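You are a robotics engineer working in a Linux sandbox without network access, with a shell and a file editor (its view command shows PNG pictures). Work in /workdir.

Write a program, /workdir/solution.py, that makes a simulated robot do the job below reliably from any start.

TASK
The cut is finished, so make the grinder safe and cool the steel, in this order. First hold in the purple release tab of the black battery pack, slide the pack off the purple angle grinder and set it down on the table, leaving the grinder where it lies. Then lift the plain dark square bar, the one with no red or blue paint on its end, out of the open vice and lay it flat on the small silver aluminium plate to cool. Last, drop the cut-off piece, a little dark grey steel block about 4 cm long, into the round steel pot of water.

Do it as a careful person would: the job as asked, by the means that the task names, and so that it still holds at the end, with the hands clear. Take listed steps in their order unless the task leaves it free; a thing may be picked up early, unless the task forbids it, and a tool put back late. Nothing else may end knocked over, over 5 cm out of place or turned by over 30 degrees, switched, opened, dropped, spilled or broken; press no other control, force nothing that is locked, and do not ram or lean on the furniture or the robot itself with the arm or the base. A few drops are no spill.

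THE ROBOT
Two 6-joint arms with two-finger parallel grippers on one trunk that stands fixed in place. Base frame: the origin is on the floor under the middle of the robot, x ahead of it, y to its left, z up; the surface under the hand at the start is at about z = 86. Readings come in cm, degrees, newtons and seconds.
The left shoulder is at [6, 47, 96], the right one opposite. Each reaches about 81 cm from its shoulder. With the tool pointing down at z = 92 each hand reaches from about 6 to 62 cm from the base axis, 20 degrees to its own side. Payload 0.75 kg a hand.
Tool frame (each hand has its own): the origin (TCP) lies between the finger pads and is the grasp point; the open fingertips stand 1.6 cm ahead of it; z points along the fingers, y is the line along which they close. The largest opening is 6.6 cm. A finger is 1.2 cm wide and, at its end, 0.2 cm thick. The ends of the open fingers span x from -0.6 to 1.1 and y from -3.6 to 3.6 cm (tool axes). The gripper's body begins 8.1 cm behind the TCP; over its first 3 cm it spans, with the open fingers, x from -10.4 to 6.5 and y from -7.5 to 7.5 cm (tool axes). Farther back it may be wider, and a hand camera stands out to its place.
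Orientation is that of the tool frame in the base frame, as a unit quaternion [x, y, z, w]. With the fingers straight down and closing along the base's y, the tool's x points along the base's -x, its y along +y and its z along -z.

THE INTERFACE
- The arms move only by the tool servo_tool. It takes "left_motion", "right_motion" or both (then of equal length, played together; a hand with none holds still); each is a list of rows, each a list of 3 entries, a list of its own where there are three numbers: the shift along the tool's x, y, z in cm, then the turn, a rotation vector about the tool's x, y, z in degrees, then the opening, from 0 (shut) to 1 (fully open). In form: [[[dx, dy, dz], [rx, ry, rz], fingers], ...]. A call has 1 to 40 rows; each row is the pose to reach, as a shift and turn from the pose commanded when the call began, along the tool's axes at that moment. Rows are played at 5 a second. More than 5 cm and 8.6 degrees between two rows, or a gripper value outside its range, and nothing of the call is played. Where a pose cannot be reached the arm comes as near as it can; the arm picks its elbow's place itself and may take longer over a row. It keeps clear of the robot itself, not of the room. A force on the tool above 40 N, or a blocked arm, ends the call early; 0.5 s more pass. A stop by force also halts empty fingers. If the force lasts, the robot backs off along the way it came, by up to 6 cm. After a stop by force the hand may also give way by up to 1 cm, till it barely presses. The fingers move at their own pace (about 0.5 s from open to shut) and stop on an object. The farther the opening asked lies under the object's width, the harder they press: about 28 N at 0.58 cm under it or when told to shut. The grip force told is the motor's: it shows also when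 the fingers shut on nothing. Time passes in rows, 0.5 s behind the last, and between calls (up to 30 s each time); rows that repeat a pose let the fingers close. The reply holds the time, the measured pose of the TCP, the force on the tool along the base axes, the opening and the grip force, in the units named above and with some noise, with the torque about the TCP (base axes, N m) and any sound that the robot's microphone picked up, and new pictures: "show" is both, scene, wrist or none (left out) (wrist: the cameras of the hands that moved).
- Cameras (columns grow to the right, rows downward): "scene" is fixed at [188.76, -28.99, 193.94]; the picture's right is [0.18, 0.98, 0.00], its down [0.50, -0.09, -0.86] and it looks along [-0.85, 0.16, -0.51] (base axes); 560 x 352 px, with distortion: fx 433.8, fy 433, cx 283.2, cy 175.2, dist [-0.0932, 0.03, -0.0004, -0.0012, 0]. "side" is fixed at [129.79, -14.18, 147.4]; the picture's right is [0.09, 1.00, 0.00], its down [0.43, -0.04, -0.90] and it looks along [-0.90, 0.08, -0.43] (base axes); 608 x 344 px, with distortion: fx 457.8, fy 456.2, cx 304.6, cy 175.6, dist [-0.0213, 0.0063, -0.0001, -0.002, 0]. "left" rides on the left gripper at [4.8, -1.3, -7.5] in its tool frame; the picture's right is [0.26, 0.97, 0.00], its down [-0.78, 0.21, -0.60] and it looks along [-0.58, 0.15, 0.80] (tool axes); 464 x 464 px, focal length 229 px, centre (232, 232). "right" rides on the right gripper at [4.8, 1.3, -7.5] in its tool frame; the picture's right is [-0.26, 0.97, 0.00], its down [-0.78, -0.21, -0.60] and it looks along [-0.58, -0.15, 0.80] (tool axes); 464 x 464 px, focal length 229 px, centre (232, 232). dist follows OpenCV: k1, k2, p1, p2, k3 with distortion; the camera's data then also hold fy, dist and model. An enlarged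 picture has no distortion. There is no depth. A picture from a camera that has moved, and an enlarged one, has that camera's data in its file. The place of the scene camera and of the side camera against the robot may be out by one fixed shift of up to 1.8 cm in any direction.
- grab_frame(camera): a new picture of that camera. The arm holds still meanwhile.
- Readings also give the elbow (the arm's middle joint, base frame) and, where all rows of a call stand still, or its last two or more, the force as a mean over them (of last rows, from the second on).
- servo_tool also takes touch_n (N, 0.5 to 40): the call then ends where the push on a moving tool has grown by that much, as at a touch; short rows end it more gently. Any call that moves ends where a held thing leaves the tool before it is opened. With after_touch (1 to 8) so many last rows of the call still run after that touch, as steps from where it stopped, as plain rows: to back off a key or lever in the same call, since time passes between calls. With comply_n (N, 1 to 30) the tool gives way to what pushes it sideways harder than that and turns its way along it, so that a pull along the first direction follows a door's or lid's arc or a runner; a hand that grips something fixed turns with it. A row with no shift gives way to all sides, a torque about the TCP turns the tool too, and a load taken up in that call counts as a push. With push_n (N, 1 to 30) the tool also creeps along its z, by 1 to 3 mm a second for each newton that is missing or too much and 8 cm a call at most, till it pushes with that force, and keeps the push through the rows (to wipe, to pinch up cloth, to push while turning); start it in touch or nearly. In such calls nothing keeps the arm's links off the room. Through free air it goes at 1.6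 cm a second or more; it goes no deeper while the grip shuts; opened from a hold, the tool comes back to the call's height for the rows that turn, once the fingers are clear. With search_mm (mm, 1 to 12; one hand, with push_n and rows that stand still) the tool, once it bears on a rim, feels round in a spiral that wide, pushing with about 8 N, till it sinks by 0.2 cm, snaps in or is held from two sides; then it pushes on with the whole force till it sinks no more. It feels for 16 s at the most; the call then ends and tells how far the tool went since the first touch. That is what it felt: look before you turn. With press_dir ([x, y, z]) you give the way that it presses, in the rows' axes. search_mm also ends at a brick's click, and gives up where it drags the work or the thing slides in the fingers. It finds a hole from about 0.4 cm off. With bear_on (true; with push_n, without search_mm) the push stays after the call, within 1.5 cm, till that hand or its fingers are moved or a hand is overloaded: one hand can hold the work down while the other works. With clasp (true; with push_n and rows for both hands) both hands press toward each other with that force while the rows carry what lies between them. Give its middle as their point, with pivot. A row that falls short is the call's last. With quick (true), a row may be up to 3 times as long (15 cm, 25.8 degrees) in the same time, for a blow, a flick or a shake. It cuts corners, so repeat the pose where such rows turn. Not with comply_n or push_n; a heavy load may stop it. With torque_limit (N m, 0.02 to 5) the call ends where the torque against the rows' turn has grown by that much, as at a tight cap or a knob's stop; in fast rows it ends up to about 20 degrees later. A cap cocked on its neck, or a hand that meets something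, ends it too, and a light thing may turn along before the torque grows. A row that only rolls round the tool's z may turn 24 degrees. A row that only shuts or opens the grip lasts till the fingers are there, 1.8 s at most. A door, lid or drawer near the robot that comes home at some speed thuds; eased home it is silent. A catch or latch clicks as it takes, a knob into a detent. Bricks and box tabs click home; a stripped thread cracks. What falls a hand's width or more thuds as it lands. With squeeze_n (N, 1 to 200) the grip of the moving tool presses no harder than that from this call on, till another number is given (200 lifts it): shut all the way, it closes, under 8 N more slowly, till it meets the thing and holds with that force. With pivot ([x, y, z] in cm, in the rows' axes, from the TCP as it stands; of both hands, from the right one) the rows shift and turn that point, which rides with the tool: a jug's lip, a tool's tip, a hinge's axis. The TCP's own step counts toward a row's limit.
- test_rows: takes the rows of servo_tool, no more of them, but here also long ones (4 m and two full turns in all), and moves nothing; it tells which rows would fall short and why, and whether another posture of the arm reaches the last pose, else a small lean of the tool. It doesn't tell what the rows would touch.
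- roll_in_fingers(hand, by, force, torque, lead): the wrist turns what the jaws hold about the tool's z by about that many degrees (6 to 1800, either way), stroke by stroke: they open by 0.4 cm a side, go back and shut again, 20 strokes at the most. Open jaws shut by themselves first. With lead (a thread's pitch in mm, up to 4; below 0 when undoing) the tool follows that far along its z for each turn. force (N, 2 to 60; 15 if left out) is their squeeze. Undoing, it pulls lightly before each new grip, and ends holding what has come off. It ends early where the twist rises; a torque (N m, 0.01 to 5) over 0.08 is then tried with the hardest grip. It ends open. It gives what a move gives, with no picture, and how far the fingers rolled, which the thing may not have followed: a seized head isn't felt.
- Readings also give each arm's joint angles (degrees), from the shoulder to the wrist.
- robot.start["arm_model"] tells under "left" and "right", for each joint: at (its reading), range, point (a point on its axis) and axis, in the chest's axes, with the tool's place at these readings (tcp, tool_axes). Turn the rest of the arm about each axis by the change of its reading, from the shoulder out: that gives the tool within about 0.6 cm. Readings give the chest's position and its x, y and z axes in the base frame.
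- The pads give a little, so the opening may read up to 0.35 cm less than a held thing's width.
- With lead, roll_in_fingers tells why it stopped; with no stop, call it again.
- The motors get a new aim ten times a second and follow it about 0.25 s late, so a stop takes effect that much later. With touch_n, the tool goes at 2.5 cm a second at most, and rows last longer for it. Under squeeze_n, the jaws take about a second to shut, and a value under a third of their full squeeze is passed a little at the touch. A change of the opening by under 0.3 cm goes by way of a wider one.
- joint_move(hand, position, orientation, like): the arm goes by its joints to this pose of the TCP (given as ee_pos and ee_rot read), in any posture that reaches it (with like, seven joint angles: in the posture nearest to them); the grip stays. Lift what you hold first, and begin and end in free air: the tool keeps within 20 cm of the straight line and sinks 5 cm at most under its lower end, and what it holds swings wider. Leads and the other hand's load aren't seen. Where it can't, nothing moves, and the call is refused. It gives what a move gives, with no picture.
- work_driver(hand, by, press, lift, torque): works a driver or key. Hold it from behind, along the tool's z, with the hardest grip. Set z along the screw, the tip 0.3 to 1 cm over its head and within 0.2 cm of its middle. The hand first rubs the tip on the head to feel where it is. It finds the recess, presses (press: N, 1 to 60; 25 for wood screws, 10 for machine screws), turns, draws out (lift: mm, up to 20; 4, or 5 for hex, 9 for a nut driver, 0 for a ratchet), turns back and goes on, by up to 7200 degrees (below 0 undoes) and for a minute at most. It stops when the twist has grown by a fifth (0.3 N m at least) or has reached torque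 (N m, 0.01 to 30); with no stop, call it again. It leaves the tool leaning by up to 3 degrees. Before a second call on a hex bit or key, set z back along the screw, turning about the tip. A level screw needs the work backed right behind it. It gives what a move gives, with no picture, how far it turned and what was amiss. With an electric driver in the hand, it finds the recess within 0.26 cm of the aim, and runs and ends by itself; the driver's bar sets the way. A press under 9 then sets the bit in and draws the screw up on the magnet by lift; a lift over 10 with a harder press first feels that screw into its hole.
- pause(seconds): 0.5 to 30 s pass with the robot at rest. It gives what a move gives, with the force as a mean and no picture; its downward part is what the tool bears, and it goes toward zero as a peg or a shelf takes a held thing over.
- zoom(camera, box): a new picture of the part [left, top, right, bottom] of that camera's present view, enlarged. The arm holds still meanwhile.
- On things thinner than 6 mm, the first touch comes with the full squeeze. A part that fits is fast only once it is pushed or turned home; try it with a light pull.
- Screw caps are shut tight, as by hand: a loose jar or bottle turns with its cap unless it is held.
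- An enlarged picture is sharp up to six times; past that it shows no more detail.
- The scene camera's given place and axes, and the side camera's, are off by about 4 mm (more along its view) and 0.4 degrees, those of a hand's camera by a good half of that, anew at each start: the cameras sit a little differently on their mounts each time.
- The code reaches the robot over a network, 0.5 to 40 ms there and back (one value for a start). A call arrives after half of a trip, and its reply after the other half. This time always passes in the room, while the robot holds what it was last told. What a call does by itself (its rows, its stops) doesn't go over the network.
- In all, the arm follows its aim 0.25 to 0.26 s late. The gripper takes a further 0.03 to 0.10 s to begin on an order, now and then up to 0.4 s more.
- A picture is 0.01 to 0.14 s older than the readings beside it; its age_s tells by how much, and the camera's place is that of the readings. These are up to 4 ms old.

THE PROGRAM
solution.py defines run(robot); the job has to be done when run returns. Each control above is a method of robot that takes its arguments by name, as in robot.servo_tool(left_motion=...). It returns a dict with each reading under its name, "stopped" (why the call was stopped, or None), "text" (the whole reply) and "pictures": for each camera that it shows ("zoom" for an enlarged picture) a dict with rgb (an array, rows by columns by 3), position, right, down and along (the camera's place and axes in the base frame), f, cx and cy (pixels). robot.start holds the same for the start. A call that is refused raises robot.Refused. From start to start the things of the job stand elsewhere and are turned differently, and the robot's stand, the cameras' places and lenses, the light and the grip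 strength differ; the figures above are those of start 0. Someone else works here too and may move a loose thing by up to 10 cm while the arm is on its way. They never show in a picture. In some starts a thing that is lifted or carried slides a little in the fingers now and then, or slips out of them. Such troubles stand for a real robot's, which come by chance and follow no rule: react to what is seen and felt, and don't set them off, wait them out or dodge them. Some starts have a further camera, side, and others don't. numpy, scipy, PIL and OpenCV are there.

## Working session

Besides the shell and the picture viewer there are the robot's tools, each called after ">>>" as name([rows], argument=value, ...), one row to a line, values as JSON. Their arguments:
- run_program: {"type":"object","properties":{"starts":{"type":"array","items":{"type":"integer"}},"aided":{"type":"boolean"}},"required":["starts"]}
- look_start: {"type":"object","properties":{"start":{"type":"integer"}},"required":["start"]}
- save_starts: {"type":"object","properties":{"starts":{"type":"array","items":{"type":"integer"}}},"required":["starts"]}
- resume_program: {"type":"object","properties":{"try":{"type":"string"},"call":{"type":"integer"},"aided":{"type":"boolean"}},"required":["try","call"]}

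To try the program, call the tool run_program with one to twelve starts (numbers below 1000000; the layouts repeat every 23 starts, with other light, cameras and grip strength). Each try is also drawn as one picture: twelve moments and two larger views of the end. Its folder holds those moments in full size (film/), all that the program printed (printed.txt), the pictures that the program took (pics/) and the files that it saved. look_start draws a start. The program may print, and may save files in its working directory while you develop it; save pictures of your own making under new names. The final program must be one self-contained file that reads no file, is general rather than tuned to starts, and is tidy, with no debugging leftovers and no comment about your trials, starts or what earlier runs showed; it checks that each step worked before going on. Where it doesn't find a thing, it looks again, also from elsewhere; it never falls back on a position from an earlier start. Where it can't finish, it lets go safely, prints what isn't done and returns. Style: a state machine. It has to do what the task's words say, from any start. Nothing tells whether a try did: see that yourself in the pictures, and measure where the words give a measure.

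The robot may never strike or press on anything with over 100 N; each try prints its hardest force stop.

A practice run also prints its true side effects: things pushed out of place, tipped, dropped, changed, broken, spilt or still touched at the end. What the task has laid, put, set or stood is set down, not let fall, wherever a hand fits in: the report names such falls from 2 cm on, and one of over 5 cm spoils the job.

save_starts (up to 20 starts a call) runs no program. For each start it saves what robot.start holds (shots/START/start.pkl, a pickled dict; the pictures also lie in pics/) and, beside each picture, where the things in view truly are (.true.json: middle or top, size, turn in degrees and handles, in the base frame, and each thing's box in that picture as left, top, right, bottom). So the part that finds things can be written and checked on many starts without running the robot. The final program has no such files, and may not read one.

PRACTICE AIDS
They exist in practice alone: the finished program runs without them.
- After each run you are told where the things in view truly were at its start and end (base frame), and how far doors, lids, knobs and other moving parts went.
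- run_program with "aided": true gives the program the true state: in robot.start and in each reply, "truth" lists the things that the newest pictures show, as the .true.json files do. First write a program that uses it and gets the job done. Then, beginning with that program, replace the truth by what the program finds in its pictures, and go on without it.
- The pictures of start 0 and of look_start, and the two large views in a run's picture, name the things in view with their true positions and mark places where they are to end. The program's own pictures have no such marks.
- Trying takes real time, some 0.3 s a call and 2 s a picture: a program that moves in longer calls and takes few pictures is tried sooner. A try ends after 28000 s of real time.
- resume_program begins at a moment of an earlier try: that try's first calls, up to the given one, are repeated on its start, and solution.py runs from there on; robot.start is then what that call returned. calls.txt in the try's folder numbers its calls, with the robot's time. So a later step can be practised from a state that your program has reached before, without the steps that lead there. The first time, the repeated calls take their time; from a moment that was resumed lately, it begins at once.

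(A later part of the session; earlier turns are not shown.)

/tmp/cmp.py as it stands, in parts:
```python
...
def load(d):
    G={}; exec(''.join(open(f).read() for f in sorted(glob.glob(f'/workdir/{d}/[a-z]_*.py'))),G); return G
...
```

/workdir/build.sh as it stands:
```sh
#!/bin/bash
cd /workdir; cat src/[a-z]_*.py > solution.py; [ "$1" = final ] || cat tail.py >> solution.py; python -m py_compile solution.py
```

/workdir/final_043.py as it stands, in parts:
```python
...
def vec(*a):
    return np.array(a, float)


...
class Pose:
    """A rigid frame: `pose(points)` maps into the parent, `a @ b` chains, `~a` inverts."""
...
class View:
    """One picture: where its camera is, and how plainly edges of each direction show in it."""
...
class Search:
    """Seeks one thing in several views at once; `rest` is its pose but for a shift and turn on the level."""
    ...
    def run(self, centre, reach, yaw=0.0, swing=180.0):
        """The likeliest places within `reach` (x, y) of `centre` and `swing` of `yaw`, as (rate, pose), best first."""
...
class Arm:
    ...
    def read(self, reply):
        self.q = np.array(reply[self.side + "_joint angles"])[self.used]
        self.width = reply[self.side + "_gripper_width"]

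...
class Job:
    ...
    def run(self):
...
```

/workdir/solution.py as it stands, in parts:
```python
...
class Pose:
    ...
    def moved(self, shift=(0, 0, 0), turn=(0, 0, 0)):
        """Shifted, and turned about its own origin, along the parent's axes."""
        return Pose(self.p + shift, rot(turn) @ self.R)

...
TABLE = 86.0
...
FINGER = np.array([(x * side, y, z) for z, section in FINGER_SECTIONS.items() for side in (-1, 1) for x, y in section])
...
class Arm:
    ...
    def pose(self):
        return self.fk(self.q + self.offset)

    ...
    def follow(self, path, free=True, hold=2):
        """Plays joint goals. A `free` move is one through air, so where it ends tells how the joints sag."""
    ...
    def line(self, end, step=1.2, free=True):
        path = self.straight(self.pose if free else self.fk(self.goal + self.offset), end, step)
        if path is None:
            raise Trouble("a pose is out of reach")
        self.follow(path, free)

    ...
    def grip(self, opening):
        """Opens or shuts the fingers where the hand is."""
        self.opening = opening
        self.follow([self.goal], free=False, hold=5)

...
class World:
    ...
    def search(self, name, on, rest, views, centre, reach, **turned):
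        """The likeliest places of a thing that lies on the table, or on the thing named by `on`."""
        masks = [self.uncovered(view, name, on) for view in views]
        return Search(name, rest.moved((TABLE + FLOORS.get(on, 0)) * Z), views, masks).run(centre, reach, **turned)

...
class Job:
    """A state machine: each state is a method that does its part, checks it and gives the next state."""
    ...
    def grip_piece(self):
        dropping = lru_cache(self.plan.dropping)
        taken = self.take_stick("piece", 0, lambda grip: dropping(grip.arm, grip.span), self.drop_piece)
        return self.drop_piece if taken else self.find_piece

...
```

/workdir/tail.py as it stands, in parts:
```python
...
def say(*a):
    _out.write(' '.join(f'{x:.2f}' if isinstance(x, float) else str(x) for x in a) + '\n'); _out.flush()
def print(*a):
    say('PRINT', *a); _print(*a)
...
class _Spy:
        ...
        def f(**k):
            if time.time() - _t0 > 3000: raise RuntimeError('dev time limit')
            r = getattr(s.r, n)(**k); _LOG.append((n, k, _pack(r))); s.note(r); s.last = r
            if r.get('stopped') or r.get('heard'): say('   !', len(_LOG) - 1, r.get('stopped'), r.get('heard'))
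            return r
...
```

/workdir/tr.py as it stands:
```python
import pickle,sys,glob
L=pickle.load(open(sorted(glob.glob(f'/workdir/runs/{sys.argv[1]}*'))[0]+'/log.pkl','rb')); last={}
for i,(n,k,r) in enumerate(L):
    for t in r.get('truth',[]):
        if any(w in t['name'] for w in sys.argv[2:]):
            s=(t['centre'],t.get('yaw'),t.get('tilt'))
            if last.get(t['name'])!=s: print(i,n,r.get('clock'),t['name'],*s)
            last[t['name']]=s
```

```bash
cd /workdir && cat runs/044_start219/pics/132_right.json | head -c 600; echo; python - <<'EOF'
import json,cv2,numpy as np
exec(open('final_043.py').read())
def where(f,near):
    j=json.load(open(f'runs/{f}.json')); j['rgb']=cv2.imread(f'runs/{f}.png')[...,::-1]
    for k in ('position','right','down','along'): j[k]=np.array(j[k])
    v=View('left',j); r,p=Search('piece',Pose(86*Z),[v],[v.open]).run(vec(*near,86),9)[0]
    print(f,round(r,2),p.p.round(1),round(p.yaw%180))
where('044_start219/pics/108_left',(35,6)); where('044_start219/pics/127_right',(35,6)); where('044_start219/pics/132_right',(35,6)); where('044_start219/pics/149_right',(35,6))
where('043_start203/pics/109_left',(49,10)); where('043_start203/pics/121_left',(49,14)); where('043_start203/pics/123_left',(49,14))
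for n in (110,128,143): where(f'044_start218/pics/{n}_left',(44,10))
EOF
python tr.py 041_start110 sample | head -3;python tr.py 042_start114 sample | head -3;python tr.py 042_start115 sample | head -3; python tr.py 025_start28 sample | head -4; grep -B7 'PRINT grip_piece' runs/025_start28/out.txt | cut -c1-150
```

```text
{"position": [21.83, 5.58, 91.91], "right": [0.0526, 0.9842, 0.1692], "down": [0.2079, -0.1766, 0.9621], "along": [0.9767, -0.0155, -0.2139], "f": 228.6, "cx": 232.0, "cy": 232.0, "age_s": 0.087}
044_start219/pics/108_left 0.8 [34.8  5.3 86. ] 15
044_start219/pics/127_right 0.58 [33.6  6.3 86. ] 7
044_start219/pics/132_right 0.65 [33.6  5.9 86. ] 9
044_start219/pics/149_right 0.68 [33.   5.5 86. ] 20
043_start203/pics/109_left 0.75 [49.5  9.5 86. ] 46
043_start203/pics/121_left 0.71 [53.7 13.8 86. ] 41
043_start203/pics/123_left 0.72 [50.4 22.9 86. ] 171
044_start218/pics/110_left 0.64 [44.5  9.2 86. ] 134
044_start218/pics/128_left 0.63 [44.4  9.5 86. ] 134
044_start218/pics/143_left 0.61 [43.9 10.1 86. ] 137
0 start 0.0 steel sample [34.0, 12.5, 86.6] -51.0 0
88 servo_tool 276.1 steel sample [32.0, 7.0, 86.6] -47.0 0
123 servo_tool 421.3 steel sample [32.0, 7.1, 86.6] -47.0 0
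0 start 0.0 steel sample [32.6, 18.2, 86.6] -165.0 0
91 servo_tool 192.8 steel sample [35.4, 25.2, 86.6] 156.0 0
103 servo_tool 217.7 steel sample [35.5, 25.2, 89.3] 156.0 0
0 start 0.0 steel sample [34.1, 8.0, 86.6] -49.0 0
92 servo_tool 219.8 steel sample [31.7, 2.3, 86.6] -50.0 0
103 servo_tool 244.3 steel sample [31.7, 2.2, 86.6] -50.0 0
0 start 0.0 steel sample [30.9, 12.7, 86.6] 156.0 0
89 servo_tool 194.7 steel sample [38.2, 15.6, 86.6] 148.0 0
106 servo_tool 230.6 steel sample [38.2, 15.6, 88.9] 148.0 0
108 zoom None steel sample [38.2, 15.6, 89.0] 148.0 0
   sees piece True 0.85 [ 0.31 -0.04  0.58]
   firm piece True 0.85 0.00 [ 0.31 -0.04  0.58]
      line 89 [30.09 13.14 90.7 ] err [-0.19  0.06 -0.11] [ 0.29 -0.24 -0.57] F [-5.1  6.8  2.7] w 3.36
      line 90 [30.09 13.14 90.7 ] err [ 0.11 -0.07  0.15] [-0.38  0.16 -0.11] F [-5.9 10.6 -0.7] w 3.36
      line 91 [31.21 12.66 87.96] err [ 0.21 -0.13  0.07] [-0.09  0.    0.15] F [-5.   7.4  2.3] w 3.36
      line 92 [31.21 12.66 87.96] err [ 0.14  0.   -0.1 ] [-0.05  0.04  0.2 ] F [ 6.2 -8.7 -5.3] w 3.36
      grip 0 0.00
PRINT grip_piece: the fingers shut to 0.0 cm, which is no proper grip on the piece
```

```bash
cd /workdir && python - <<'EOF'
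import glob,re,numpy as np
E=[]
for d in sorted(glob.glob('runs/0[3-9]*/out.txt')):
    for seg in re.findall(r'== grip_piece.*?(?=\n==|\Z)',open(d).read(),re.S):
        m=re.search(r'err \[([^\]]*)\][^\n]*\n *grip 0 ',seg)
        if m: E.append([float(x) for x in m.group(1).split()])
E=np.array(E); print(len(E),E.mean(0),E.std(0)); print(np.sort(E[:,2]))
EOF
cat > hook4.py <<'EOF'
# dev: before shutting on the piece, feel for the table and log the believed height of the fingertips
def _shut(s, name, at, slack, f=Job.shut_on):
    if name == 'piece':
        arm = s.grip.arm; start = arm.pose; tips = FINGER[:4]
        low = lambda: min(arm.pose((tips + arm.width / 2 * Y) * (1, k, 1))[:, 2].min() for k in (-1, 1)) - TABLE
        out = [low()]
        for d in np.arange(0.25, 1.8, 0.25):
            arm.line(start.moved(-d * Z), free=False); out.append(low())
            if arm.pose.p[2] - (start.p[2] - d) > 0.8: break
        say('FEEL', np.array(out), 'F', np.array(s.robot.last[arm.side + '_contact_force'])); arm.follow([arm.q])
    return f(s, name, at, slack)
Job.shut_on = _shut
def _survey(s, f=Job.survey):
    del s.steps[1]; return f(s)
_survey.__name__ = 'survey'; Job.survey = _survey
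def _dp(s): s.steps.clear(); return None
_dp.__name__ = 'drop_piece'; Job.drop_piece = _dp
EOF
./build.sh && cat hook4.py >> solution.py
```

```text
68 [ 0.00088235 -0.02558824 -0.06147059] [0.08671684 0.10123331 0.10927925]
[-0.41 -0.24 -0.21 -0.2  -0.19 -0.18 -0.18 -0.17 -0.17 -0.16 -0.15 -0.15
 -0.14 -0.14 -0.14 -0.13 -0.13 -0.13 -0.12 -0.12 -0.12 -0.12 -0.12 -0.11
 -0.11 -0.11 -0.1  -0.1  -0.09 -0.09 -0.09 -0.09 -0.09 -0.09 -0.09 -0.08
 -0.08 -0.07 -0.06 -0.06 -0.05 -0.05 -0.05 -0.04 -0.03 -0.03 -0.02 -0.02
 -0.02 -0.01  0.    0.    0.01  0.01  0.01  0.03  0.04  0.05  0.08  0.09
  0.1   0.11  0.11  0.13  0.14  0.14  0.21  0.21]
```

>>> run_program(starts=[218,219,203,205,11,12,100,102], aided=true)

```text
start 218: the program ran to its end; ended at 164 s after 74 calls; force stops 0; side effects: steel sample is still touched; picture: runs/046_start218/film.png
truly, at the start (base frame, cm): angle grinder middle [52.4, -24.7, 90.8], turned 0.0 degrees; square steel bar middle [47.6, 2.5, 95.1], turned 90.0 degrees; aluminium coupon middle [52.6, 30.9, 86.2], turned 92.0 degrees; steel sample middle [43.9, 9.5, 86.6], turned -50.0 degrees; quench pot middle [33.0, 0.0, 92.5], turned 90.0 degrees; battery release tab middle [35.5, -20.5, 96.2], turned to -0.0 degrees (shut 0.0, open 14.0); battery pack middle [38.3, -20.5, 92.1], turned 0.0 degrees; vice jaw middle [54.0, 0.0, 92.5], slid to 3.0 (shut 0.0, open 3.2)
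truly, at the end (base frame, cm): angle grinder middle [52.4, -24.7, 90.8], turned 0.0 degrees; square steel bar middle [52.6, 30.7, 87.0], turned 92.0 degrees; aluminium coupon middle [52.6, 30.8, 86.2], turned 92.0 degrees; steel sample middle [44.0, 9.5, 94.0], turned -48.0 degrees; quench pot middle [33.0, 0.0, 92.5], turned 90.0 degrees; vice jaw middle [54.0, 0.0, 92.5], slid to 3.0 (shut 0.0, open 3.2); vice screw handle middle [65.0, 0.0, 91.6], turned to 2700.0 degrees (shut 0.0, open 2880.0); thin steel bar middle [70.0, 18.0, 86.4], turned 180.0 degrees; battery pack middle [38.3, -20.5, 92.1], turned 0.0 degrees; cut-off disc middle [65.4, -20.5, 94.3], turned to 0.0 degrees (shut 0.0, open 360.0); marker pen middle [85.0, 20.0, 86.9], turned 90.0 degrees
truly, parts that move: battery release tab turns from 0 (shut) to 14 (open) degrees: -0 at the start, -0 to -0 on the way, -0 at the end; vice jaw slides from 0 (shut) to 32 (open) mm: 30 at the start, 30 to 30 on the way, 30 at the end; vice screw handle turns from 0 (shut) to 2880 (open) degrees: 2700 at the start, 2700 to 2700 on the way, 2700 at the end; cut-off disc turns from 0 (shut) to 360 (open) degrees: 0 at the start, 0 to 0 on the way, 0 at the end
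grip_piece: stopped in row 9 (left hand): the held thing left the tool; the commanded pose is now the measured one

start 219: the program ran to its end; ended at 152 s after 64 calls; force stops 0; side effects: steel sample is still touched; picture: runs/046_start219/film.png
truly, at the start (base frame, cm): angle grinder middle [57.4, -29.7, 90.8], turned 0.0 degrees; square steel bar middle [52.6, -2.5, 95.1], turned 90.0 degrees; aluminium coupon middle [57.8, 27.7, 86.2], turned 113.0 degrees; steel sample middle [34.9, 5.7, 86.6], turned 18.0 degrees; quench pot middle [38.0, -5.0, 92.5], turned 90.0 degrees; battery release tab middle [40.5, -25.5, 96.2], turned to -0.0 degrees (shut 0.0, open 14.0); battery pack middle [43.3, -25.5, 92.1], turned 0.0 degrees; ear defenders middle [45.0, 65.0, 90.1], turned 90.0 degrees; vice jaw middle [59.0, -5.0, 92.5], slid to 3.0 (shut 0.0, open 3.2)
truly, at the end (base frame, cm): angle grinder middle [57.4, -29.7, 90.8], turned 0.0 degrees; square steel bar middle [57.5, 27.8, 87.0], turned 114.0 degrees; aluminium coupon middle [57.8, 27.7, 86.2], turned 113.0 degrees; steel sample middle [33.9, 7.4, 92.9], turned 18.0 degrees; quench pot middle [38.0, -5.0, 92.5], turned 90.0 degrees; vice jaw middle [59.0, -5.0, 92.5], slid to 3.0 (shut 0.0, open 3.2); battery release tab middle [40.5, -25.5, 96.2], turned to -0.0 degrees (shut 0.0, open 14.0); battery pack middle [43.3, -25.5, 92.1], turned 0.0 degrees; vice screw handle middle [70.0, -5.0, 91.6], turned to 2700.0 degrees (shut 0.0, open 2880.0); thin steel bar middle [75.0, 13.0, 86.4], turned 180.0 degrees
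truly, parts that move: battery release tab turns from 0 (shut) to 14 (open) degrees: -0 at the start, -0 to -0 on the way, -0 at the end; vice jaw slides from 0 (shut) to 32 (open) mm: 30 at the start, 30 to 30 on the way, 30 at the end; vice screw handle turns from 0 (shut) to 2880 (open) degrees: 2700 at the start, 2700 to 2700 on the way, 2700 at the end; cut-off disc turns from 0 (shut) to 360 (open) degrees: 0 at the start, 0 to 0 on the way, 0 at the end

start 203: the program ran to its end; ended at 154 s after 64 calls; force stops 0; side effects: steel sample is still touched; picture: runs/046_start203/film.png
truly, at the start (base frame, cm): angle grinder middle [57.4, -29.7, 90.8], turned 0.0 degrees; square steel bar middle [52.6, -2.5, 95.1], turned 90.0 degrees; aluminium coupon middle [59.6, 20.8, 86.2], turned 173.0 degrees; steel sample middle [49.1, 9.5, 86.6], turned -138.0 degrees; quench pot middle [38.0, -5.0, 92.5], turned 90.0 degrees; battery release tab middle [40.5, -25.5, 96.2], turned to -0.0 degrees (shut 0.0, open 14.0); battery pack middle [43.3, -25.5, 92.1], turned 0.0 degrees; ear defenders middle [45.0, 65.0, 90.1], turned 90.0 degrees; vice jaw middle [59.0, -5.0, 92.5], slid to 3.0 (shut 0.0, open 3.2)
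truly, at the end (base frame, cm): angle grinder middle [57.4, -29.7, 90.8], turned 0.0 degrees; square steel bar middle [60.2, 20.4, 87.0], turned 172.0 degrees; aluminium coupon middle [59.8, 20.7, 86.2], turned 173.0 degrees; steel sample middle [48.5, 10.3, 93.5], turned -138.0 degrees; quench pot middle [38.0, -5.0, 92.5], turned 90.0 degrees; vice jaw middle [59.0, -5.0, 92.5], slid to 3.0 (shut 0.0, open 3.2); vice screw handle middle [70.0, -5.0, 91.6], turned to 2700.0 degrees (shut 0.0, open 2880.0); thin steel bar middle [75.0, 13.0, 86.4], turned 180.0 degrees; battery release tab middle [40.5, -25.5, 96.2], turned to -0.0 degrees (shut 0.0, open 14.0); battery pack middle [43.3, -25.5, 92.1], turned 0.0 degrees; cut-off disc middle [70.4, -25.5, 94.3], turned to 0.0 degrees (shut 0.0, open 360.0); marker pen middle [90.0, 15.0, 86.9], turned 90.0 degrees; wire brush middle [87.0, 24.7, 88.0], turned 90.0 degrees
truly, parts that move: battery release tab turns from 0 (shut) to 14 (open) degrees: -0 at the start, -0 to -0 on the way, -0 at the end; vice jaw slides from 0 (shut) to 32 (open) mm: 30 at the start, 30 to 30 on the way, 30 at the end; vice screw handle turns from 0 (shut) to 2880 (open) degrees: 2700 at the start, 2700 to 2700 on the way, 2700 at the end; cut-off disc turns from 0 (shut) to 360 (open) degrees: 0 at the start, 0 to 0 on the way, 0 at the end

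start 205: the program ran to its end; ended at 185 s after 69 calls; force stops 0; side effects: steel sample is still touched; picture: runs/046_start205/film.png
truly, at the start (base frame, cm): angle grinder middle [52.4, -34.7, 90.8], turned 0.0 degrees; square steel bar middle [47.6, -7.5, 95.1], turned 90.0 degrees; aluminium coupon middle [55.7, 25.1, 86.2], turned -6.0 degrees; steel sample middle [33.0, 0.0, 86.6], turned 162.0 degrees; quench pot middle [33.0, -10.0, 92.5], turned 90.0 degrees; battery release tab middle [35.5, -30.5, 96.2], turned to -0.0 degrees (shut 0.0, open 14.0); battery pack middle [38.3, -30.5, 92.1], turned 0.0 degrees; ear defenders middle [40.0, 60.0, 90.1], turned 90.0 degrees; vice jaw middle [54.0, -10.0, 92.5], slid to 3.0 (shut 0.0, open 3.2); cut-off disc middle [65.4, -30.5, 94.3], turned to 0.0 degrees (shut 0.0, open 360.0)
truly, at the end (base frame, cm): angle grinder middle [52.4, -34.7, 90.8], turned 0.0 degrees; square steel bar middle [56.0, 24.9, 87.0], turned -174.0 degrees; aluminium coupon middle [55.8, 25.3, 86.2], turned -8.0 degrees; steel sample middle [30.9, 0.4, 92.2], turned 162.0 degrees; quench pot middle [33.0, -10.0, 92.5], turned 90.0 degrees; vice jaw middle [54.0, -10.0, 92.5], slid to 3.0 (shut 0.0, open 3.2); battery pack middle [38.3, -30.5, 92.1], turned 0.0 degrees; ear defenders middle [40.0, 60.0, 90.1], turned 90.0 degrees; vice screw handle middle [65.0, -10.0, 91.6], turned to 2700.0 degrees (shut 0.0, open 2880.0); thin steel bar middle [70.0, 8.0, 86.4], turned 180.0 degrees
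truly, parts that move: battery release tab turns from 0 (shut) to 14 (open) degrees: -0 at the start, -0 to -0 on the way, -0 at the end; vice jaw slides from 0 (shut) to 32 (open) mm: 30 at the start, 30 to 30 on the way, 30 at the end; cut-off disc turns from 0 (shut) to 360 (open) degrees: 0 at the start, 0 to 0 on the way, 0 at the end; vice screw handle turns from 0 (shut) to 2880 (open) degrees: 2700 at the start, 2700 to 2700 on the way, 2700 at the end

start 11: the program ran to its end; ended at 130 s after 57 calls; force stops 0; side effects: steel sample is still touched; picture: runs/046_start11/film.png
truly, at the start (base frame, cm): angle grinder middle [52.4, -24.7, 90.8], turned 0.0 degrees; square steel bar middle [47.6, 2.5, 95.1], turned 90.0 degrees; aluminium coupon middle [52.6, 30.9, 86.2], turned 92.0 degrees; steel sample middle [43.9, 9.5, 86.6], turned -50.0 degrees; quench pot middle [33.0, 0.0, 92.5], turned 90.0 degrees; battery release tab middle [35.5, -20.5, 96.2], turned to -0.0 degrees (shut 0.0, open 14.0); battery pack middle [38.3, -20.5, 92.1], turned 0.0 degrees; vice jaw middle [54.0, 0.0, 92.5], slid to 3.0 (shut 0.0, open 3.2)
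truly, at the end (base frame, cm): angle grinder middle [52.4, -24.7, 90.8], turned 0.0 degrees; square steel bar middle [52.5, 30.9, 87.0], turned 91.0 degrees; aluminium coupon middle [53.3, 30.7, 86.2], turned 89.0 degrees; steel sample middle [43.3, 10.5, 93.2], turned -71.0 degrees; quench pot middle [33.0, 0.0, 92.5], turned 90.0 degrees; vice jaw middle [54.0, 0.0, 92.5], slid to 3.0 (shut 0.0, open 3.2); vice screw handle middle [65.0, 0.0, 91.6], turned to 2700.0 degrees (shut 0.0, open 2880.0); thin steel bar middle [70.0, 18.0, 86.4], turned 180.0 degrees; battery pack middle [38.3, -20.5, 92.1], turned 0.0 degrees; cut-off disc middle [65.4, -20.5, 94.3], turned to 0.0 degrees (shut 0.0, open 360.0); marker pen middle [85.0, 20.0, 86.9], turned 90.0 degrees; wire brush middle [82.0, 29.7, 88.0], turned 90.0 degrees
truly, parts that move: battery release tab turns from 0 (shut) to 14 (open) degrees: -0 at the start, -0 to -0 on the way, -0 at the end; vice jaw slides from 0 (shut) to 32 (open) mm: 30 at the start, 30 to 30 on the way, 30 at the end; vice screw handle turns from 0 (shut) to 2880 (open) degrees: 2700 at the start, 2700 to 2700 on the way, 2700 at the end; cut-off disc turns from 0 (shut) to 360 (open) degrees: 0 at the start, 0 to 0 on the way, 0 at the end

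start 12: the program ran to its end; ended at 145 s after 63 calls; force stops 0; side effects: steel sample is still touched; picture: runs/046_start12/film.png
truly, at the start (base frame, cm): angle grinder middle [57.4, -29.7, 90.8], turned 0.0 degrees; square steel bar middle [52.6, -2.5, 95.1], turned 90.0 degrees; aluminium coupon middle [57.8, 27.7, 86.2], turned 113.0 degrees; steel sample middle [34.9, 5.7, 86.6], turned 18.0 degrees; quench pot middle [38.0, -5.0, 92.5], turned 90.0 degrees; battery release tab middle [40.5, -25.5, 96.2], turned to -0.0 degrees (shut 0.0, open 14.0); battery pack middle [43.3, -25.5, 92.1], turned 0.0 degrees; ear defenders middle [45.0, 65.0, 90.1], turned 90.0 degrees; vice jaw middle [59.0, -5.0, 92.5], slid to 3.0 (shut 0.0, open 3.2)
truly, at the end (base frame, cm): angle grinder middle [57.4, -29.7, 90.8], turned 0.0 degrees; square steel bar middle [57.7, 27.5, 87.0], turned 113.0 degrees; aluminium coupon middle [58.4, 27.8, 86.2], turned 111.0 degrees; steel sample middle [34.0, 7.1, 93.2], turned 16.0 degrees; quench pot middle [38.0, -5.0, 92.5], turned 90.0 degrees; vice jaw middle [59.0, -5.0, 92.5], slid to 3.0 (shut 0.0, open 3.2); battery release tab middle [40.5, -25.5, 96.2], turned to -0.0 degrees (shut 0.0, open 14.0); battery pack middle [43.3, -25.5, 92.1], turned 0.0 degrees; vice screw handle middle [70.0, -5.0, 91.6], turned to 2700.0 degrees (shut 0.0, open 2880.0); thin steel bar middle [75.0, 13.0, 86.4], turned 180.0 degrees
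truly, parts that move: battery release tab turns from 0 (shut) to 14 (open) degrees: -0 at the start, -0 to -0 on the way, -0 at the end; vice jaw slides from 0 (shut) to 32 (open) mm: 30 at the start, 30 to 30 on the way, 30 at the end; grinder switch slides from 0 (shut) to 12 (open) mm: 0 at the start, 0 to 0 on the way, 0 at the end; vice screw handle turns from 0 (shut) to 2880 (open) degrees: 2700 at the start, 2700 to 2700 on the way, 2700 at the end; cut-off disc turns from 0 (shut) to 360 (open) degrees: 0 at the start, 0 to 0 on the way, 0 at the end

start 100: the program ran to its end; ended at 141 s after 60 calls; force stops 0; side effects: steel sample is still touched; picture: runs/046_start100/film.png
truly, at the start (base frame, cm): angle grinder middle [52.4, -24.7, 90.8], turned 0.0 degrees; square steel bar middle [47.6, 2.5, 95.1], turned 90.0 degrees; aluminium coupon middle [39.0, 33.5, 86.2], turned 140.0 degrees; steel sample middle [38.2, 12.7, 86.6], turned -120.0 degrees; quench pot middle [33.0, 0.0, 92.5], turned 90.0 degrees; battery release tab middle [35.5, -20.5, 96.2], turned to -0.0 degrees (shut 0.0, open 14.0); battery pack middle [38.3, -20.5, 92.1], turned 0.0 degrees; vice jaw middle [54.0, 0.0, 92.5], slid to 3.0 (shut 0.0, open 3.2)
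truly, at the end (base frame, cm): angle grinder middle [52.4, -24.7, 90.8], turned 0.0 degrees; square steel bar middle [39.0, 33.4, 87.0], turned 142.0 degrees; aluminium coupon middle [39.2, 33.0, 86.2], turned 141.0 degrees; steel sample middle [38.5, 13.6, 93.5], turned -120.0 degrees; quench pot middle [33.0, 0.0, 92.5], turned 90.0 degrees; vice jaw middle [54.0, 0.0, 92.5], slid to 3.0 (shut 0.0, open 3.2); vice screw handle middle [65.0, 0.0, 91.6], turned to 2700.0 degrees (shut 0.0, open 2880.0); thin steel bar middle [70.0, 18.0, 86.4], turned 180.0 degrees; battery pack middle [38.3, -20.5, 92.1], turned 0.0 degrees; battery release tab middle [35.5, -20.5, 96.2], turned to -0.0 degrees (shut 0.0, open 14.0); cut-off disc middle [65.4, -20.5, 94.3], turned to 0.0 degrees (shut 0.0, open 360.0)
truly, parts that move: battery release tab turns from 0 (shut) to 14 (open) degrees: -0 at the start, -0 to -0 on the way, -0 at the end; vice jaw slides from 0 (shut) to 32 (open) mm: 30 at the start, 30 to 30 on the way, 30 at the end; cut-off disc turns from 0 (shut) to 360 (open) degrees: 0 at the start, 0 to 0 on the way, 0 at the end; vice screw handle turns from 0 (shut) to 2880 (open) degrees: 2700 at the start, 2700 to 2700 on the way, 2700 at the end

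start 102: the program ran to its end; ended at 152 s after 61 calls; force stops 0; side effects: none; picture: runs/046_start102/film.png
truly, at the start (base frame, cm): angle grinder middle [52.4, -34.7, 90.8], turned 0.0 degrees; square steel bar middle [47.6, -7.5, 95.1], turned 90.0 degrees; aluminium coupon middle [51.2, 21.6, 86.2], turned 50.0 degrees; steel sample middle [33.5, 15.0, 86.6], turned 58.0 degrees; quench pot middle [33.0, -10.0, 92.5], turned 90.0 degrees; battery release tab middle [35.5, -30.5, 96.2], turned to -0.0 degrees (shut 0.0, open 14.0); battery pack middle [38.3, -30.5, 92.1], turned 0.0 degrees; ear defenders middle [40.0, 60.0, 90.1], turned 90.0 degrees; vice jaw middle [54.0, -10.0, 92.5], slid to 3.0 (shut 0.0, open 3.2); cut-off disc middle [65.4, -30.5, 94.3], turned to 0.0 degrees (shut 0.0, open 360.0)
truly, at the end (base frame, cm): angle grinder middle [52.4, -34.7, 90.8], turned 0.0 degrees; square steel bar middle [50.8, 21.5, 87.0], turned 67.0 degrees; aluminium coupon middle [50.9, 21.7, 86.2], turned 52.0 degrees; steel sample middle [33.5, 20.4, 88.2], turned 51.0 degrees; quench pot middle [33.0, -10.0, 92.5], turned 90.0 degrees; battery release tab middle [35.5, -30.5, 96.2], turned to -0.0 degrees (shut 0.0, open 14.0); battery pack middle [38.3, -30.5, 92.1], turned 0.0 degrees; vice jaw middle [54.0, -10.0, 92.5], slid to 3.0 (shut 0.0, open 3.2); thin steel bar middle [70.0, 8.0, 86.4], turned -180.0 degrees; vice screw handle middle [65.0, -10.0, 91.6], turned to 2700.0 degrees (shut 0.0, open 2880.0)
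truly, parts that move: battery release tab turns from 0 (shut) to 14 (open) degrees: -0 at the start, -0 to -0 on the way, -0 at the end; vice jaw slides from 0 (shut) to 32 (open) mm: 30 at the start, 30 to 30 on the way, 30 at the end; cut-off disc turns from 0 (shut) to 360 (open) degrees: 0 at the start, 0 to 0 on the way, 0 at the end; vice screw handle turns from 0 (shut) to 2880 (open) degrees: 2700 at the start, 2700 to 2700 on the way, 2700 at the end
```

```bash
cd /workdir && cp final_043.py solution.py; grep FEEL runs/046*/out.txt
```

```text
runs/046_start100/out.txt:FEEL [ 0.2  -0.11 -0.39 -0.4  -0.39 -0.37 -0.41] F [ 7.6 -2.8 21.6]
runs/046_start102/out.txt:FEEL [0.31 0.03 0.05 0.05 0.07 0.03] F [ 1.8 -3.5 27.2]
runs/046_start11/out.txt:FEEL [0.05 0.06 0.06 0.06 0.01] F [ 1.1  1.1 22.8]
runs/046_start12/out.txt:FEEL [-0.03 -0.14 -0.14 -0.18 -0.11] F [ 2.2  1.  18.4]
runs/046_start203/out.txt:FEEL [ 0.3  -0.04 -0.03 -0.08 -0.03  0.02] F [ 8.2 -3.5 18.2]
runs/046_start205/out.txt:FEEL [0.34 0.31 0.36 0.33 0.36] F [-5.4  5.5 19. ]
runs/046_start218/out.txt:FEEL [ 0.11  0.06  0.06  0.1  -0.  ] F [ 6.3 -5.9 22.4]
runs/046_start218/out.txt:FEEL [0.13 0.03 0.02 0.01 0.04] F [ 7.4 -6.3 20.7]
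runs/046_start219/out.txt:FEEL [ 0.25 -0.1  -0.31 -0.26 -0.29 -0.37 -0.38] F [-3.1  5.8 22.1]
```

```bash
cd /workdir && md5sum solution.py final_043.py && wc -l solution.py && grep -nE "open\(|pickle|truth|imwrite|\.save\(|np\.load|json" solution.py; sed -n 1,330p solution.py
```

```text
51b3ddde49b6e8892116c0e0ea9db0f7  solution.py
51b3ddde49b6e8892116c0e0ea9db0f7  final_043.py
1617 solution.py
"""Takes the battery pack off the grinder, lays the plain bar on the plate and drops the cut-off piece into the pot.

Things are found by matching the edges of simple models to the pictures. The same fits correct the cameras' places
and the arms' joint readings, so that the hands go to true poses. `Job`, at the end, is the state machine.
"""
from collections import Counter, namedtuple
from functools import lru_cache, partial
from itertools import islice, product
from operator import itemgetter

import cv2
import numpy as np
from scipy.spatial.transform import Rotation

# ---------------------------------------------------------------- geometry (cm, degrees)

X, Y, Z = np.eye(3)
DOWN = np.diag([-1.0, 1.0, -1.0])


def vec(*a):
    return np.array(a, float)


def unit(v):
    return v / (np.linalg.norm(v, axis=-1, keepdims=True) + 1e-12)


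def rot(turn):
    x, y, z = np.radians(turn)
    angle = np.sqrt(x * x + y * y + z * z) + 1e-12
    K = np.array([[0, -z, y], [z, 0, -x], [-y, x, 0]]) / angle
    return np.eye(3) + np.sin(angle) * K + (1 - np.cos(angle)) * K @ K


def rotvec(R):
    return Rotation.from_matrix(R).as_rotvec(degrees=True)


def angle_about(axis, a, b):
    """The turn about `axis` that takes the direction a toward b."""
    return np.degrees(np.arctan2(np.linalg.det([axis, a, b]), a @ b - (a @ axis) * (b @ axis)))


def wrap(angle, period=360.0):
    return (angle + period / 2) % period - period / 2


class Pose:
    """A rigid frame: `pose(points)` maps into the parent, `a @ b` chains, `~a` inverts."""

    def __init__(self, p=(0, 0, 0), R=None):
        self.p = np.array(p, float)
        self.R = np.eye(3) if R is None else np.array(R, float)

    def __call__(self, points):
        return np.asarray(points, float) @ self.R.T + self.p

    def __matmul__(self, other):
        return Pose(self(other.p), self.R @ other.R)

    def __invert__(self):
        return Pose(-self.R.T @ self.p, self.R.T)

    def moved(self, shift=(0, 0, 0), turn=(0, 0, 0)):
        """Shifted, and turned about its own origin, along the parent's axes."""
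        return Pose(self.p + shift, rot(turn) @ self.R)

    @property
    def yaw(self):
        return np.degrees(np.arctan2(self.R[1, 0], self.R[0, 0]))


def placed(x, y, z, yaw):
    return Pose((x, y, z), rot(yaw * Z))


# ---------------------------------------------------------------- shapes

class Box:
    """A box with edges rounded by r. `weight` says how well its edges show (0: it only hides)."""

    # For each of the twelve edges: its direction, and the normals of the two faces that meet there.
    EDGES = np.stack([np.roll(np.eye(3), -k, 0) * vec(1, i, j)[:, None]
                      for k, i, j in product(range(3), (-1, 1), (-1, 1))], 1)

    def __init__(self, x, y, z, r=0.0, weight=1.0):
        self.lo, self.hi = np.array([x, y, z], float).T
        self.r, self.weight = r, weight

    def edges(self, eye, spacing):
        """Runs of points on the edges that face the eye, with the stretch and the weight of each point."""
        (along, a, b), half = self.EDGES, (self.hi - self.lo) / 2 - self.r
        middles, lengths = (self.lo + self.hi) / 2 + (a + b) * half, 2 * along @ half
        to_eye = eye - middles
        facing = (np.array([a, b]) * to_eye).sum(2) > self.r
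        counts = np.clip(np.round(lengths / (spacing * np.linalg.norm(to_eye, axis=1))), 1, 40).astype(int)
        out = unit(np.where(facing.all(0)[:, None], a + b, np.cross(along, to_eye)))
        out = out * np.sign((out * (a + b)).sum(1, keepdims=True))
        weights = self.weight * np.where(facing.all(0), 0.7 if self.r < 0.1 else 0.3, 1)
        edge, k = np.nonzero(np.arange(40) < (counts * facing.any(0))[:, None])
        spans = (along * (lengths / counts)[:, None])[edge]
        yield (middles + self.r * out)[edge] + (k + 0.5 - counts[edge] / 2)[:, None] * spans, spans, weights[edge]

    def corners(self):
        return np.array(list(product(*zip(self.lo, self.hi))))

    def hides(self, eye, points):
        margin = 0.3 * self.r + 0.02
        ray = points - eye
        ray = np.where(np.abs(ray) < 1e-9, 1e-9, ray)
        a, b = (self.lo + margin - eye) / ray, (self.hi - margin - eye) / ray
        near, far = np.minimum(a, b).max(1), np.maximum(a, b).min(1)
        return (near < far) & (near < 1) & (far > 0)

    def distance(self, points):
        q = np.maximum(self.lo - points, points - self.hi)
        return np.linalg.norm(np.maximum(q, 0), axis=-1) + np.minimum(q.max(-1), 0)


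class Cylinder:
    """A cylinder along one of the frame's axes; `rings` are the ends whose outline shows."""

    def __init__(self, axis, centre, span, radius, weight=1.0, rings=(0, 1), sides=True, bore=-np.inf):
        self.k, self.span, self.radius, self.bore = axis, span, radius, bore
        self.weight, self.rings, self.sides = weight, rings, sides
        self.axis = np.eye(3)[axis]
        self.centre = np.insert(vec(*centre), axis, 0.0)

    def edges(self, eye, spacing):
        u, v = np.eye(3)[(self.k + 1) % 3], np.eye(3)[(self.k + 2) % 3]
        to_eye = eye - self.centre
        step = spacing * np.linalg.norm(to_eye - np.mean(self.span) * self.axis)
        n = int(np.clip(2 * np.pi * self.radius / step, 8, 60))
        angle = 2 * np.pi * np.arange(n)[:, None] / n
        radial = np.cos(angle) * u + np.sin(angle) * v
        for end in self.rings:
            points = self.centre + self.span[end] * self.axis + self.radius * radial
            shows = (((eye - points) * radial).sum(1) > 0) | ((eye[self.k] - self.span[end]) * (end - 0.5) > 0)
            yield points[shows], np.cross(self.axis, radial)[shows] * min(2 * np.pi / n, 0.3) * self.radius, self.weight
        across = to_eye - (to_eye @ self.axis) * self.axis
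        cos = self.radius / np.linalg.norm(across)
        if self.sides and cos < 1:
            length = self.span[1] - self.span[0]
            n = int(np.clip(round(length / step), 1, 40))
            s = self.span[0] + (np.arange(n)[:, None] + 0.5) / n * length
            for side in (-1, 1):
                out = cos * unit(across) + side * np.sqrt(1 - cos ** 2) * np.cross(self.axis, unit(across))
                points = self.centre + self.radius * out + s * self.axis
                yield points, np.tile(self.axis * length / n, (n, 1)), self.weight

    def corners(self):
        ring = [rot(turn * self.axis) @ np.roll(self.axis, 1) * self.radius for turn in range(0, 360, 20)]
        return np.array([self.centre + end * self.axis + out for end in self.span for out in ring])

    def hides(self, eye, points):
        ray, start = points - eye, eye - self.centre
        along = np.where(np.abs(ray[:, self.k]) < 1e-9, 1e-9, ray[:, self.k])
        a, b = (self.span[0] + 0.02 - eye[self.k]) / along, (self.span[1] - 0.02 - eye[self.k]) / along
        ray, start = ray * (1 - self.axis), start * (1 - self.axis)
        qa, qb = (ray ** 2).sum(1) + 1e-12, ray @ start
        root = qb ** 2 - qa * (start @ start - (self.radius - 0.03) ** 2)
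        half = np.sqrt(np.maximum(root, 0))
        near = np.maximum(np.minimum(a, b), (-qb - half) / qa)
        far = np.minimum(np.maximum(a, b), (-qb + half) / qa)
        through = [np.linalg.norm(start + t[:, None] * ray, axis=1) < self.bore for t in (near, np.minimum(far, 1))]
        return (root > 0) & (near < far) & (near < 1) & (far > 0) & ~(through[0] & through[1])

    def distance(self, points):
        along, out = points[..., self.k], np.linalg.norm((points - self.centre) * (1 - self.axis), axis=-1)
        q = np.stack([np.maximum(self.bore - out, out - self.radius),
                      np.maximum(self.span[0] - along, along - self.span[1])], -1)
        return np.linalg.norm(np.maximum(q, 0), axis=-1) + np.minimum(q.max(-1), 0)


# ---------------------------------------------------------------- the things (origins under their middles)

TABLE = 86.0
FLOORS = {"grinder": 0.85, "vice": 8.5, "plate": 0.4}       # how high these bear what lies on them
PACK_SEAT = Pose((-14.0, 0, FLOORS["grinder"]))       # the pack on its rails, in the grinder's frame
SEATS = {"grinder": PACK_SEAT, "vice": Pose((-4.1, 0, FLOORS["vice"]), rot(90 * Z))}
FULCRUM = vec(2.7, 0, 7.57)                           # the top of the grinder's foot, in the seated pack's frame

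# What a thing may lie on (None is the table) and how, the likeliest first.
UPRIGHT = Pose()
TOPPLED = (*(Pose((5.25 * side, 0, 2.6), rot(-90 * side * Y)) for side in (1, -1)),
           *(Pose((0, 5.25 * side, 3.55), rot(90 * side * X)) for side in (1, -1)))
PROPPED = (Pose(0.6 * Z, rot(10 * X)), Pose(0.6 * Z, rot(-10 * X)), Pose(0.45 * Z, rot(-10 * Y)))
BEDS = {"pack": [(None, UPRIGHT), ("grinder", UPRIGHT), *((None, rest) for rest in TOPPLED + PROPPED)],
        "bar": [("vice", UPRIGHT), ("plate", UPRIGHT), (None, UPRIGHT), ("vice", Pose(Z))],
        "piece": [(bed, UPRIGHT) for bed in (None, "plate")]}

# `period` is the turn after which a thing looks the same; `step` is the grid on which it is sought;
# `proof` is the share of its edges that pictures must bear out for it to count as found.
Kind = namedtuple("Kind", "parts size period step proof")


def pack_parts(x=0.0, z=0.0):
    """The battery pack: body, grey shoe (toward +x), top of the release tab (toward -x) and lamps."""
    return [Box((x - 2.5, x + 2), (-3.55, 3.55), (z, z + 10.5), 0.5),
            Box((x + 2, x + 2.6), (-3, 3), (z + 0.3, z + 9.8), 0.2),
            Box((x - 3.17, x - 2.5), (-1.5, 1.5), (z + 10, z + 10.1)),
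            *(Box((x - 1, x - 0.48), (y - 0.4, y + 0.4), (z + 10.5, z + 10.57)) for y in (-1.2, 0, 1.2))]


GRINDER = [Box((-11.1, -9), (-3.65, 3.65), (0.05, 8.42), 0.5),
           Box((-16.4, -11.1), (-3.4, 3.4), (0, 0.8), 0.2, 0.5),
           Cylinder(0, (0, 3.55), (-9, -1), 2.7, 1, ()),
           Cylinder(0, (0, 3.55), (1, 9), 3.1, 1, ()),
           Cylinder(2, (13.1, 0), (0, 8), 3.0, 0),
           Cylinder(1, (13.1, 3.3), (-14, -5), 1.4, 0.5, ()),
           Cylinder(2, (13.1, 0), (8.25, 8.45), 6.2, 1, (1,), False),
           Cylinder(2, (13.1, 0), (8.45, 8.5), 4.1, 1, (1,), False)]
VICE = [Box((-9.8, 9.8), (-7.5, 7.5), (0, 1.3), 0.4),
        Box((-9.3, -5.3), (-5, 5), (1.3, 9.35), 0.4),
        Box((-6.1, -5.3), (-5, 5), (8.5, 9.5)),
        Box((-5.3, -2.9), (-5, 5), (1.4, 8.5)),
        Box((-2.3, 0.3), (-5, 5), (8.5, 9.5)),
        Box((0.3, 3.7), (-5, 5), (3.1, 9.4), 0.4),
        Box((-2.9, 9.7), (-4, 4), (1.4, 3)),
        Box((7.7, 9.7), (-2.4, 2.4), (3, 7.4), 0.4),
        Cylinder(0, (0, 5.6), (3.7, 14.5), 0.85, 0.3, ()),
        Cylinder(0, (0, 5.6), (14.5, 16.9), 1.2, 0.5),
        Box((15, 16.5), (-6.5, 6.5), (3.8, 7.4), 0, 0),
        *(Cylinder(2, (x, y), (1.3, 1.55), 1.05, 1, (1,), False) for x in (-7.3, 6.7) for y in (-6.2, 6.2))]
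POT = [Cylinder(2, (0, 0), (0.3, 12.7), 6.2, 0.5, (0,), bore=5.9),
       Cylinder(2, (0, 0), (12.7, 12.9), 6.45, 1, (1,), False, bore=5.9),
       Cylinder(2, (0, 0), (12.9, 12.95), 5.9, 1, (1,), False, bore=5.9)]

KINDS = {"grinder with pack": Kind(GRINDER + pack_parts(*PACK_SEAT.p[::2]), vec(35, 13, 11), 360, 1.5, 0.42),
         "grinder": Kind(GRINDER, vec(35, 13, 9), 360, 1.5, 0.4),
         "pack": Kind(pack_parts(), vec(5.2, 7.1, 10.5), 360, 0.8, 0.55),
         "vice": Kind(VICE, vec(20, 15, 9.5), 360, 1.2, 0.48),
         "pot": Kind(POT, vec(13, 13, 13), 0, 0.8, 0.48),
         "plate": Kind([Box((-7.5, 7.5), (-5, 5), (0, 0.4))], vec(15, 10, 0.4), 180, 0.8, 0.62),
         "bar": Kind([Box((-11, 11), (-0.6, 0.6), (0, 1.2))], vec(22, 1.2, 1.2), 180, 0.6, 0.55),
         "piece": Kind([Box((-2, 2), (-0.6, 0.6), (0, 1.2))], vec(4, 1.2, 1.2), 180, 0.4, 0.48)}


def lump(z0, x0, y0, z1, x1=None, y1=None):
    """The eight corners of a body whose rectangular section changes evenly from z0 to z1."""
    sections = (z0, x0, y0), (z1, x1 or x0, y1 or y0)
    return np.array([(x, y, z) for z, xs, ys in sections for x in xs for y in ys], float)


def bounds(name):
    x, y, z = KINDS[name].size
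    return lump(0, (-x / 2, x / 2), (-y / 2, y / 2), z)


def fill(corners, spacing=1.5):
    """Points spread through a lump."""
    cube = corners.reshape(2, 2, 2, 3)
    for axis in range(3):
        a, b = cube.take([0], axis), cube.take([1], axis)
        count = int(np.linalg.norm(b - a, axis=-1).max() / spacing) + 2
        cube = np.concatenate([a + (b - a) * s for s in np.linspace(0, 1, count)], axis)
    return cube.reshape(-1, 3)


# ---------------------------------------------------------------- pictures

# Points on the edges of things, each with the stretch of edge that it stands for.
Marks = namedtuple("Marks", "points spans weights owner")


def outline(things, names, eye, spacing):
    """The edges of the named ones among the things (name: pose) that show from `eye`, about `spacing` radians apart."""
    parts = [(owner, part, pose) for owner, (name, pose) in enumerate(things.items()) for part in KINDS[name].parts]
    rows = [np.column_stack([pose(points), spans @ pose.R.T, *(np.full(len(points), n) for n in (weight, owner, k))])
            for k, (owner, part, pose) in enumerate(parts) if part.weight and list(things)[owner] in names
            for points, spans, weight in part.edges((~pose)(eye), spacing)]
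    rows = np.vstack(rows + [np.zeros((0, 9))])
    for k, (_, part, pose) in enumerate(parts):
        rows = rows[(rows[:, 8] == k) | ~part.hides((~pose)(eye), (~pose)(rows[:, :3]))]
    return Marks(rows[:, :3], rows[:, 3:6], rows[:, 6], rows[:, 7].astype(int))


def only(marks, chosen):
    return Marks(*(column[chosen] for column in marks))


class View:
    """One picture: where its camera is, and how plainly edges of each direction show in it."""

    DIRECTIONS = 12
    BLURS = vec(1.2, 1.8, 2.7, 4.0, 6.0)
    TONES = np.array([[0.3, 0.5, 0.2], [1, -1, 0], [-0.5, -0.5, 1]], "f4")

    def __init__(self, camera, picture):
        self.camera, self.rgb = camera, picture["rgb"]
        self.f, self.centre = picture["f"], vec(picture["cx"], picture["cy"]) - 0.5
        axes = np.array([picture["right"], picture["down"], picture["along"]]).T
        self.told = self.pose = Pose(picture["position"], Rotation.from_matrix(axes).as_matrix())
        self.height, self.width = self.rgb.shape[:2]
        self.open = np.pad(np.ones((self.height - 6, self.width - 6), "u1"), 3)
        self.tones = cv2.GaussianBlur(np.log(self.rgb.astype("f4") + 25) @ self.TONES.T, (0, 0), 0.7)
        self.ridges, self.faint = self.find_ridges()
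        self.percents = {}

    def find_ridges(self):
        """For each direction, thin lines where the picture changes across it; and the change that is just noise."""
        dx, dy = (cv2.Sobel(self.tones, cv2.CV_32F, i, 1 - i, scale=1 / 8) for i in (1, 0))
        v, u = np.mgrid[-5:6, -5:6]
        strengths, crests = [], []
        for angle in np.pi * np.arange(self.DIRECTIONS) / self.DIRECTIONS:
            c, s = float(np.cos(angle)), float(np.sin(angle))
            streak = np.exp(-0.5 * ((u * c + v * s) / 2.5) ** 2 - 0.5 * ((v * c - u * s) / 0.5) ** 2)
            change = cv2.filter2D(dy * c - dx * s, -1, streak / streak.sum())
            strength = np.sqrt(cv2.transform(change * change, np.ones((1, 3))))
            beside = [cv2.warpAffine(strength, np.array([[1, 0, -k * s], [0, 1, k * c]]), (self.width, self.height))
                      for k in (-1, 1)]
            strengths.append(strength)
            crests.append((strength >= beside[0]) & (strength > beside[1]))
        strengths = np.array(strengths)
        faint = 0.006 + 2 * float(np.median(strengths[:, ::4, ::4]))
        crests = np.array(crests) & (strengths > 0.85 * strengths.max(0))
        return crests * strengths ** 2 / (strengths ** 2 + faint ** 2), faint

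    def evidence(self, blur, cells):
        """For each cell (a direction and a pixel), up to 1 for an edge of that direction within `blur` pixels."""
        blur = self.BLURS[np.abs(np.log(self.BLURS / blur)).argmin()]
        if blur not in self.percents:
            near = np.array([cv2.GaussianBlur(layer * self.open, (0, 0), blur) for layer in self.ridges])
            near = np.minimum(near * np.float32(2.5 * blur), 1)
            self.percents[blur] = np.rint(125 * (near - near.mean(0))).astype("i1")
        return self.percents[blur].take(cells) * np.float32(0.01)

    def depth(self, points):
        return (points - self.pose.p) @ self.pose.R[:, 2]
```

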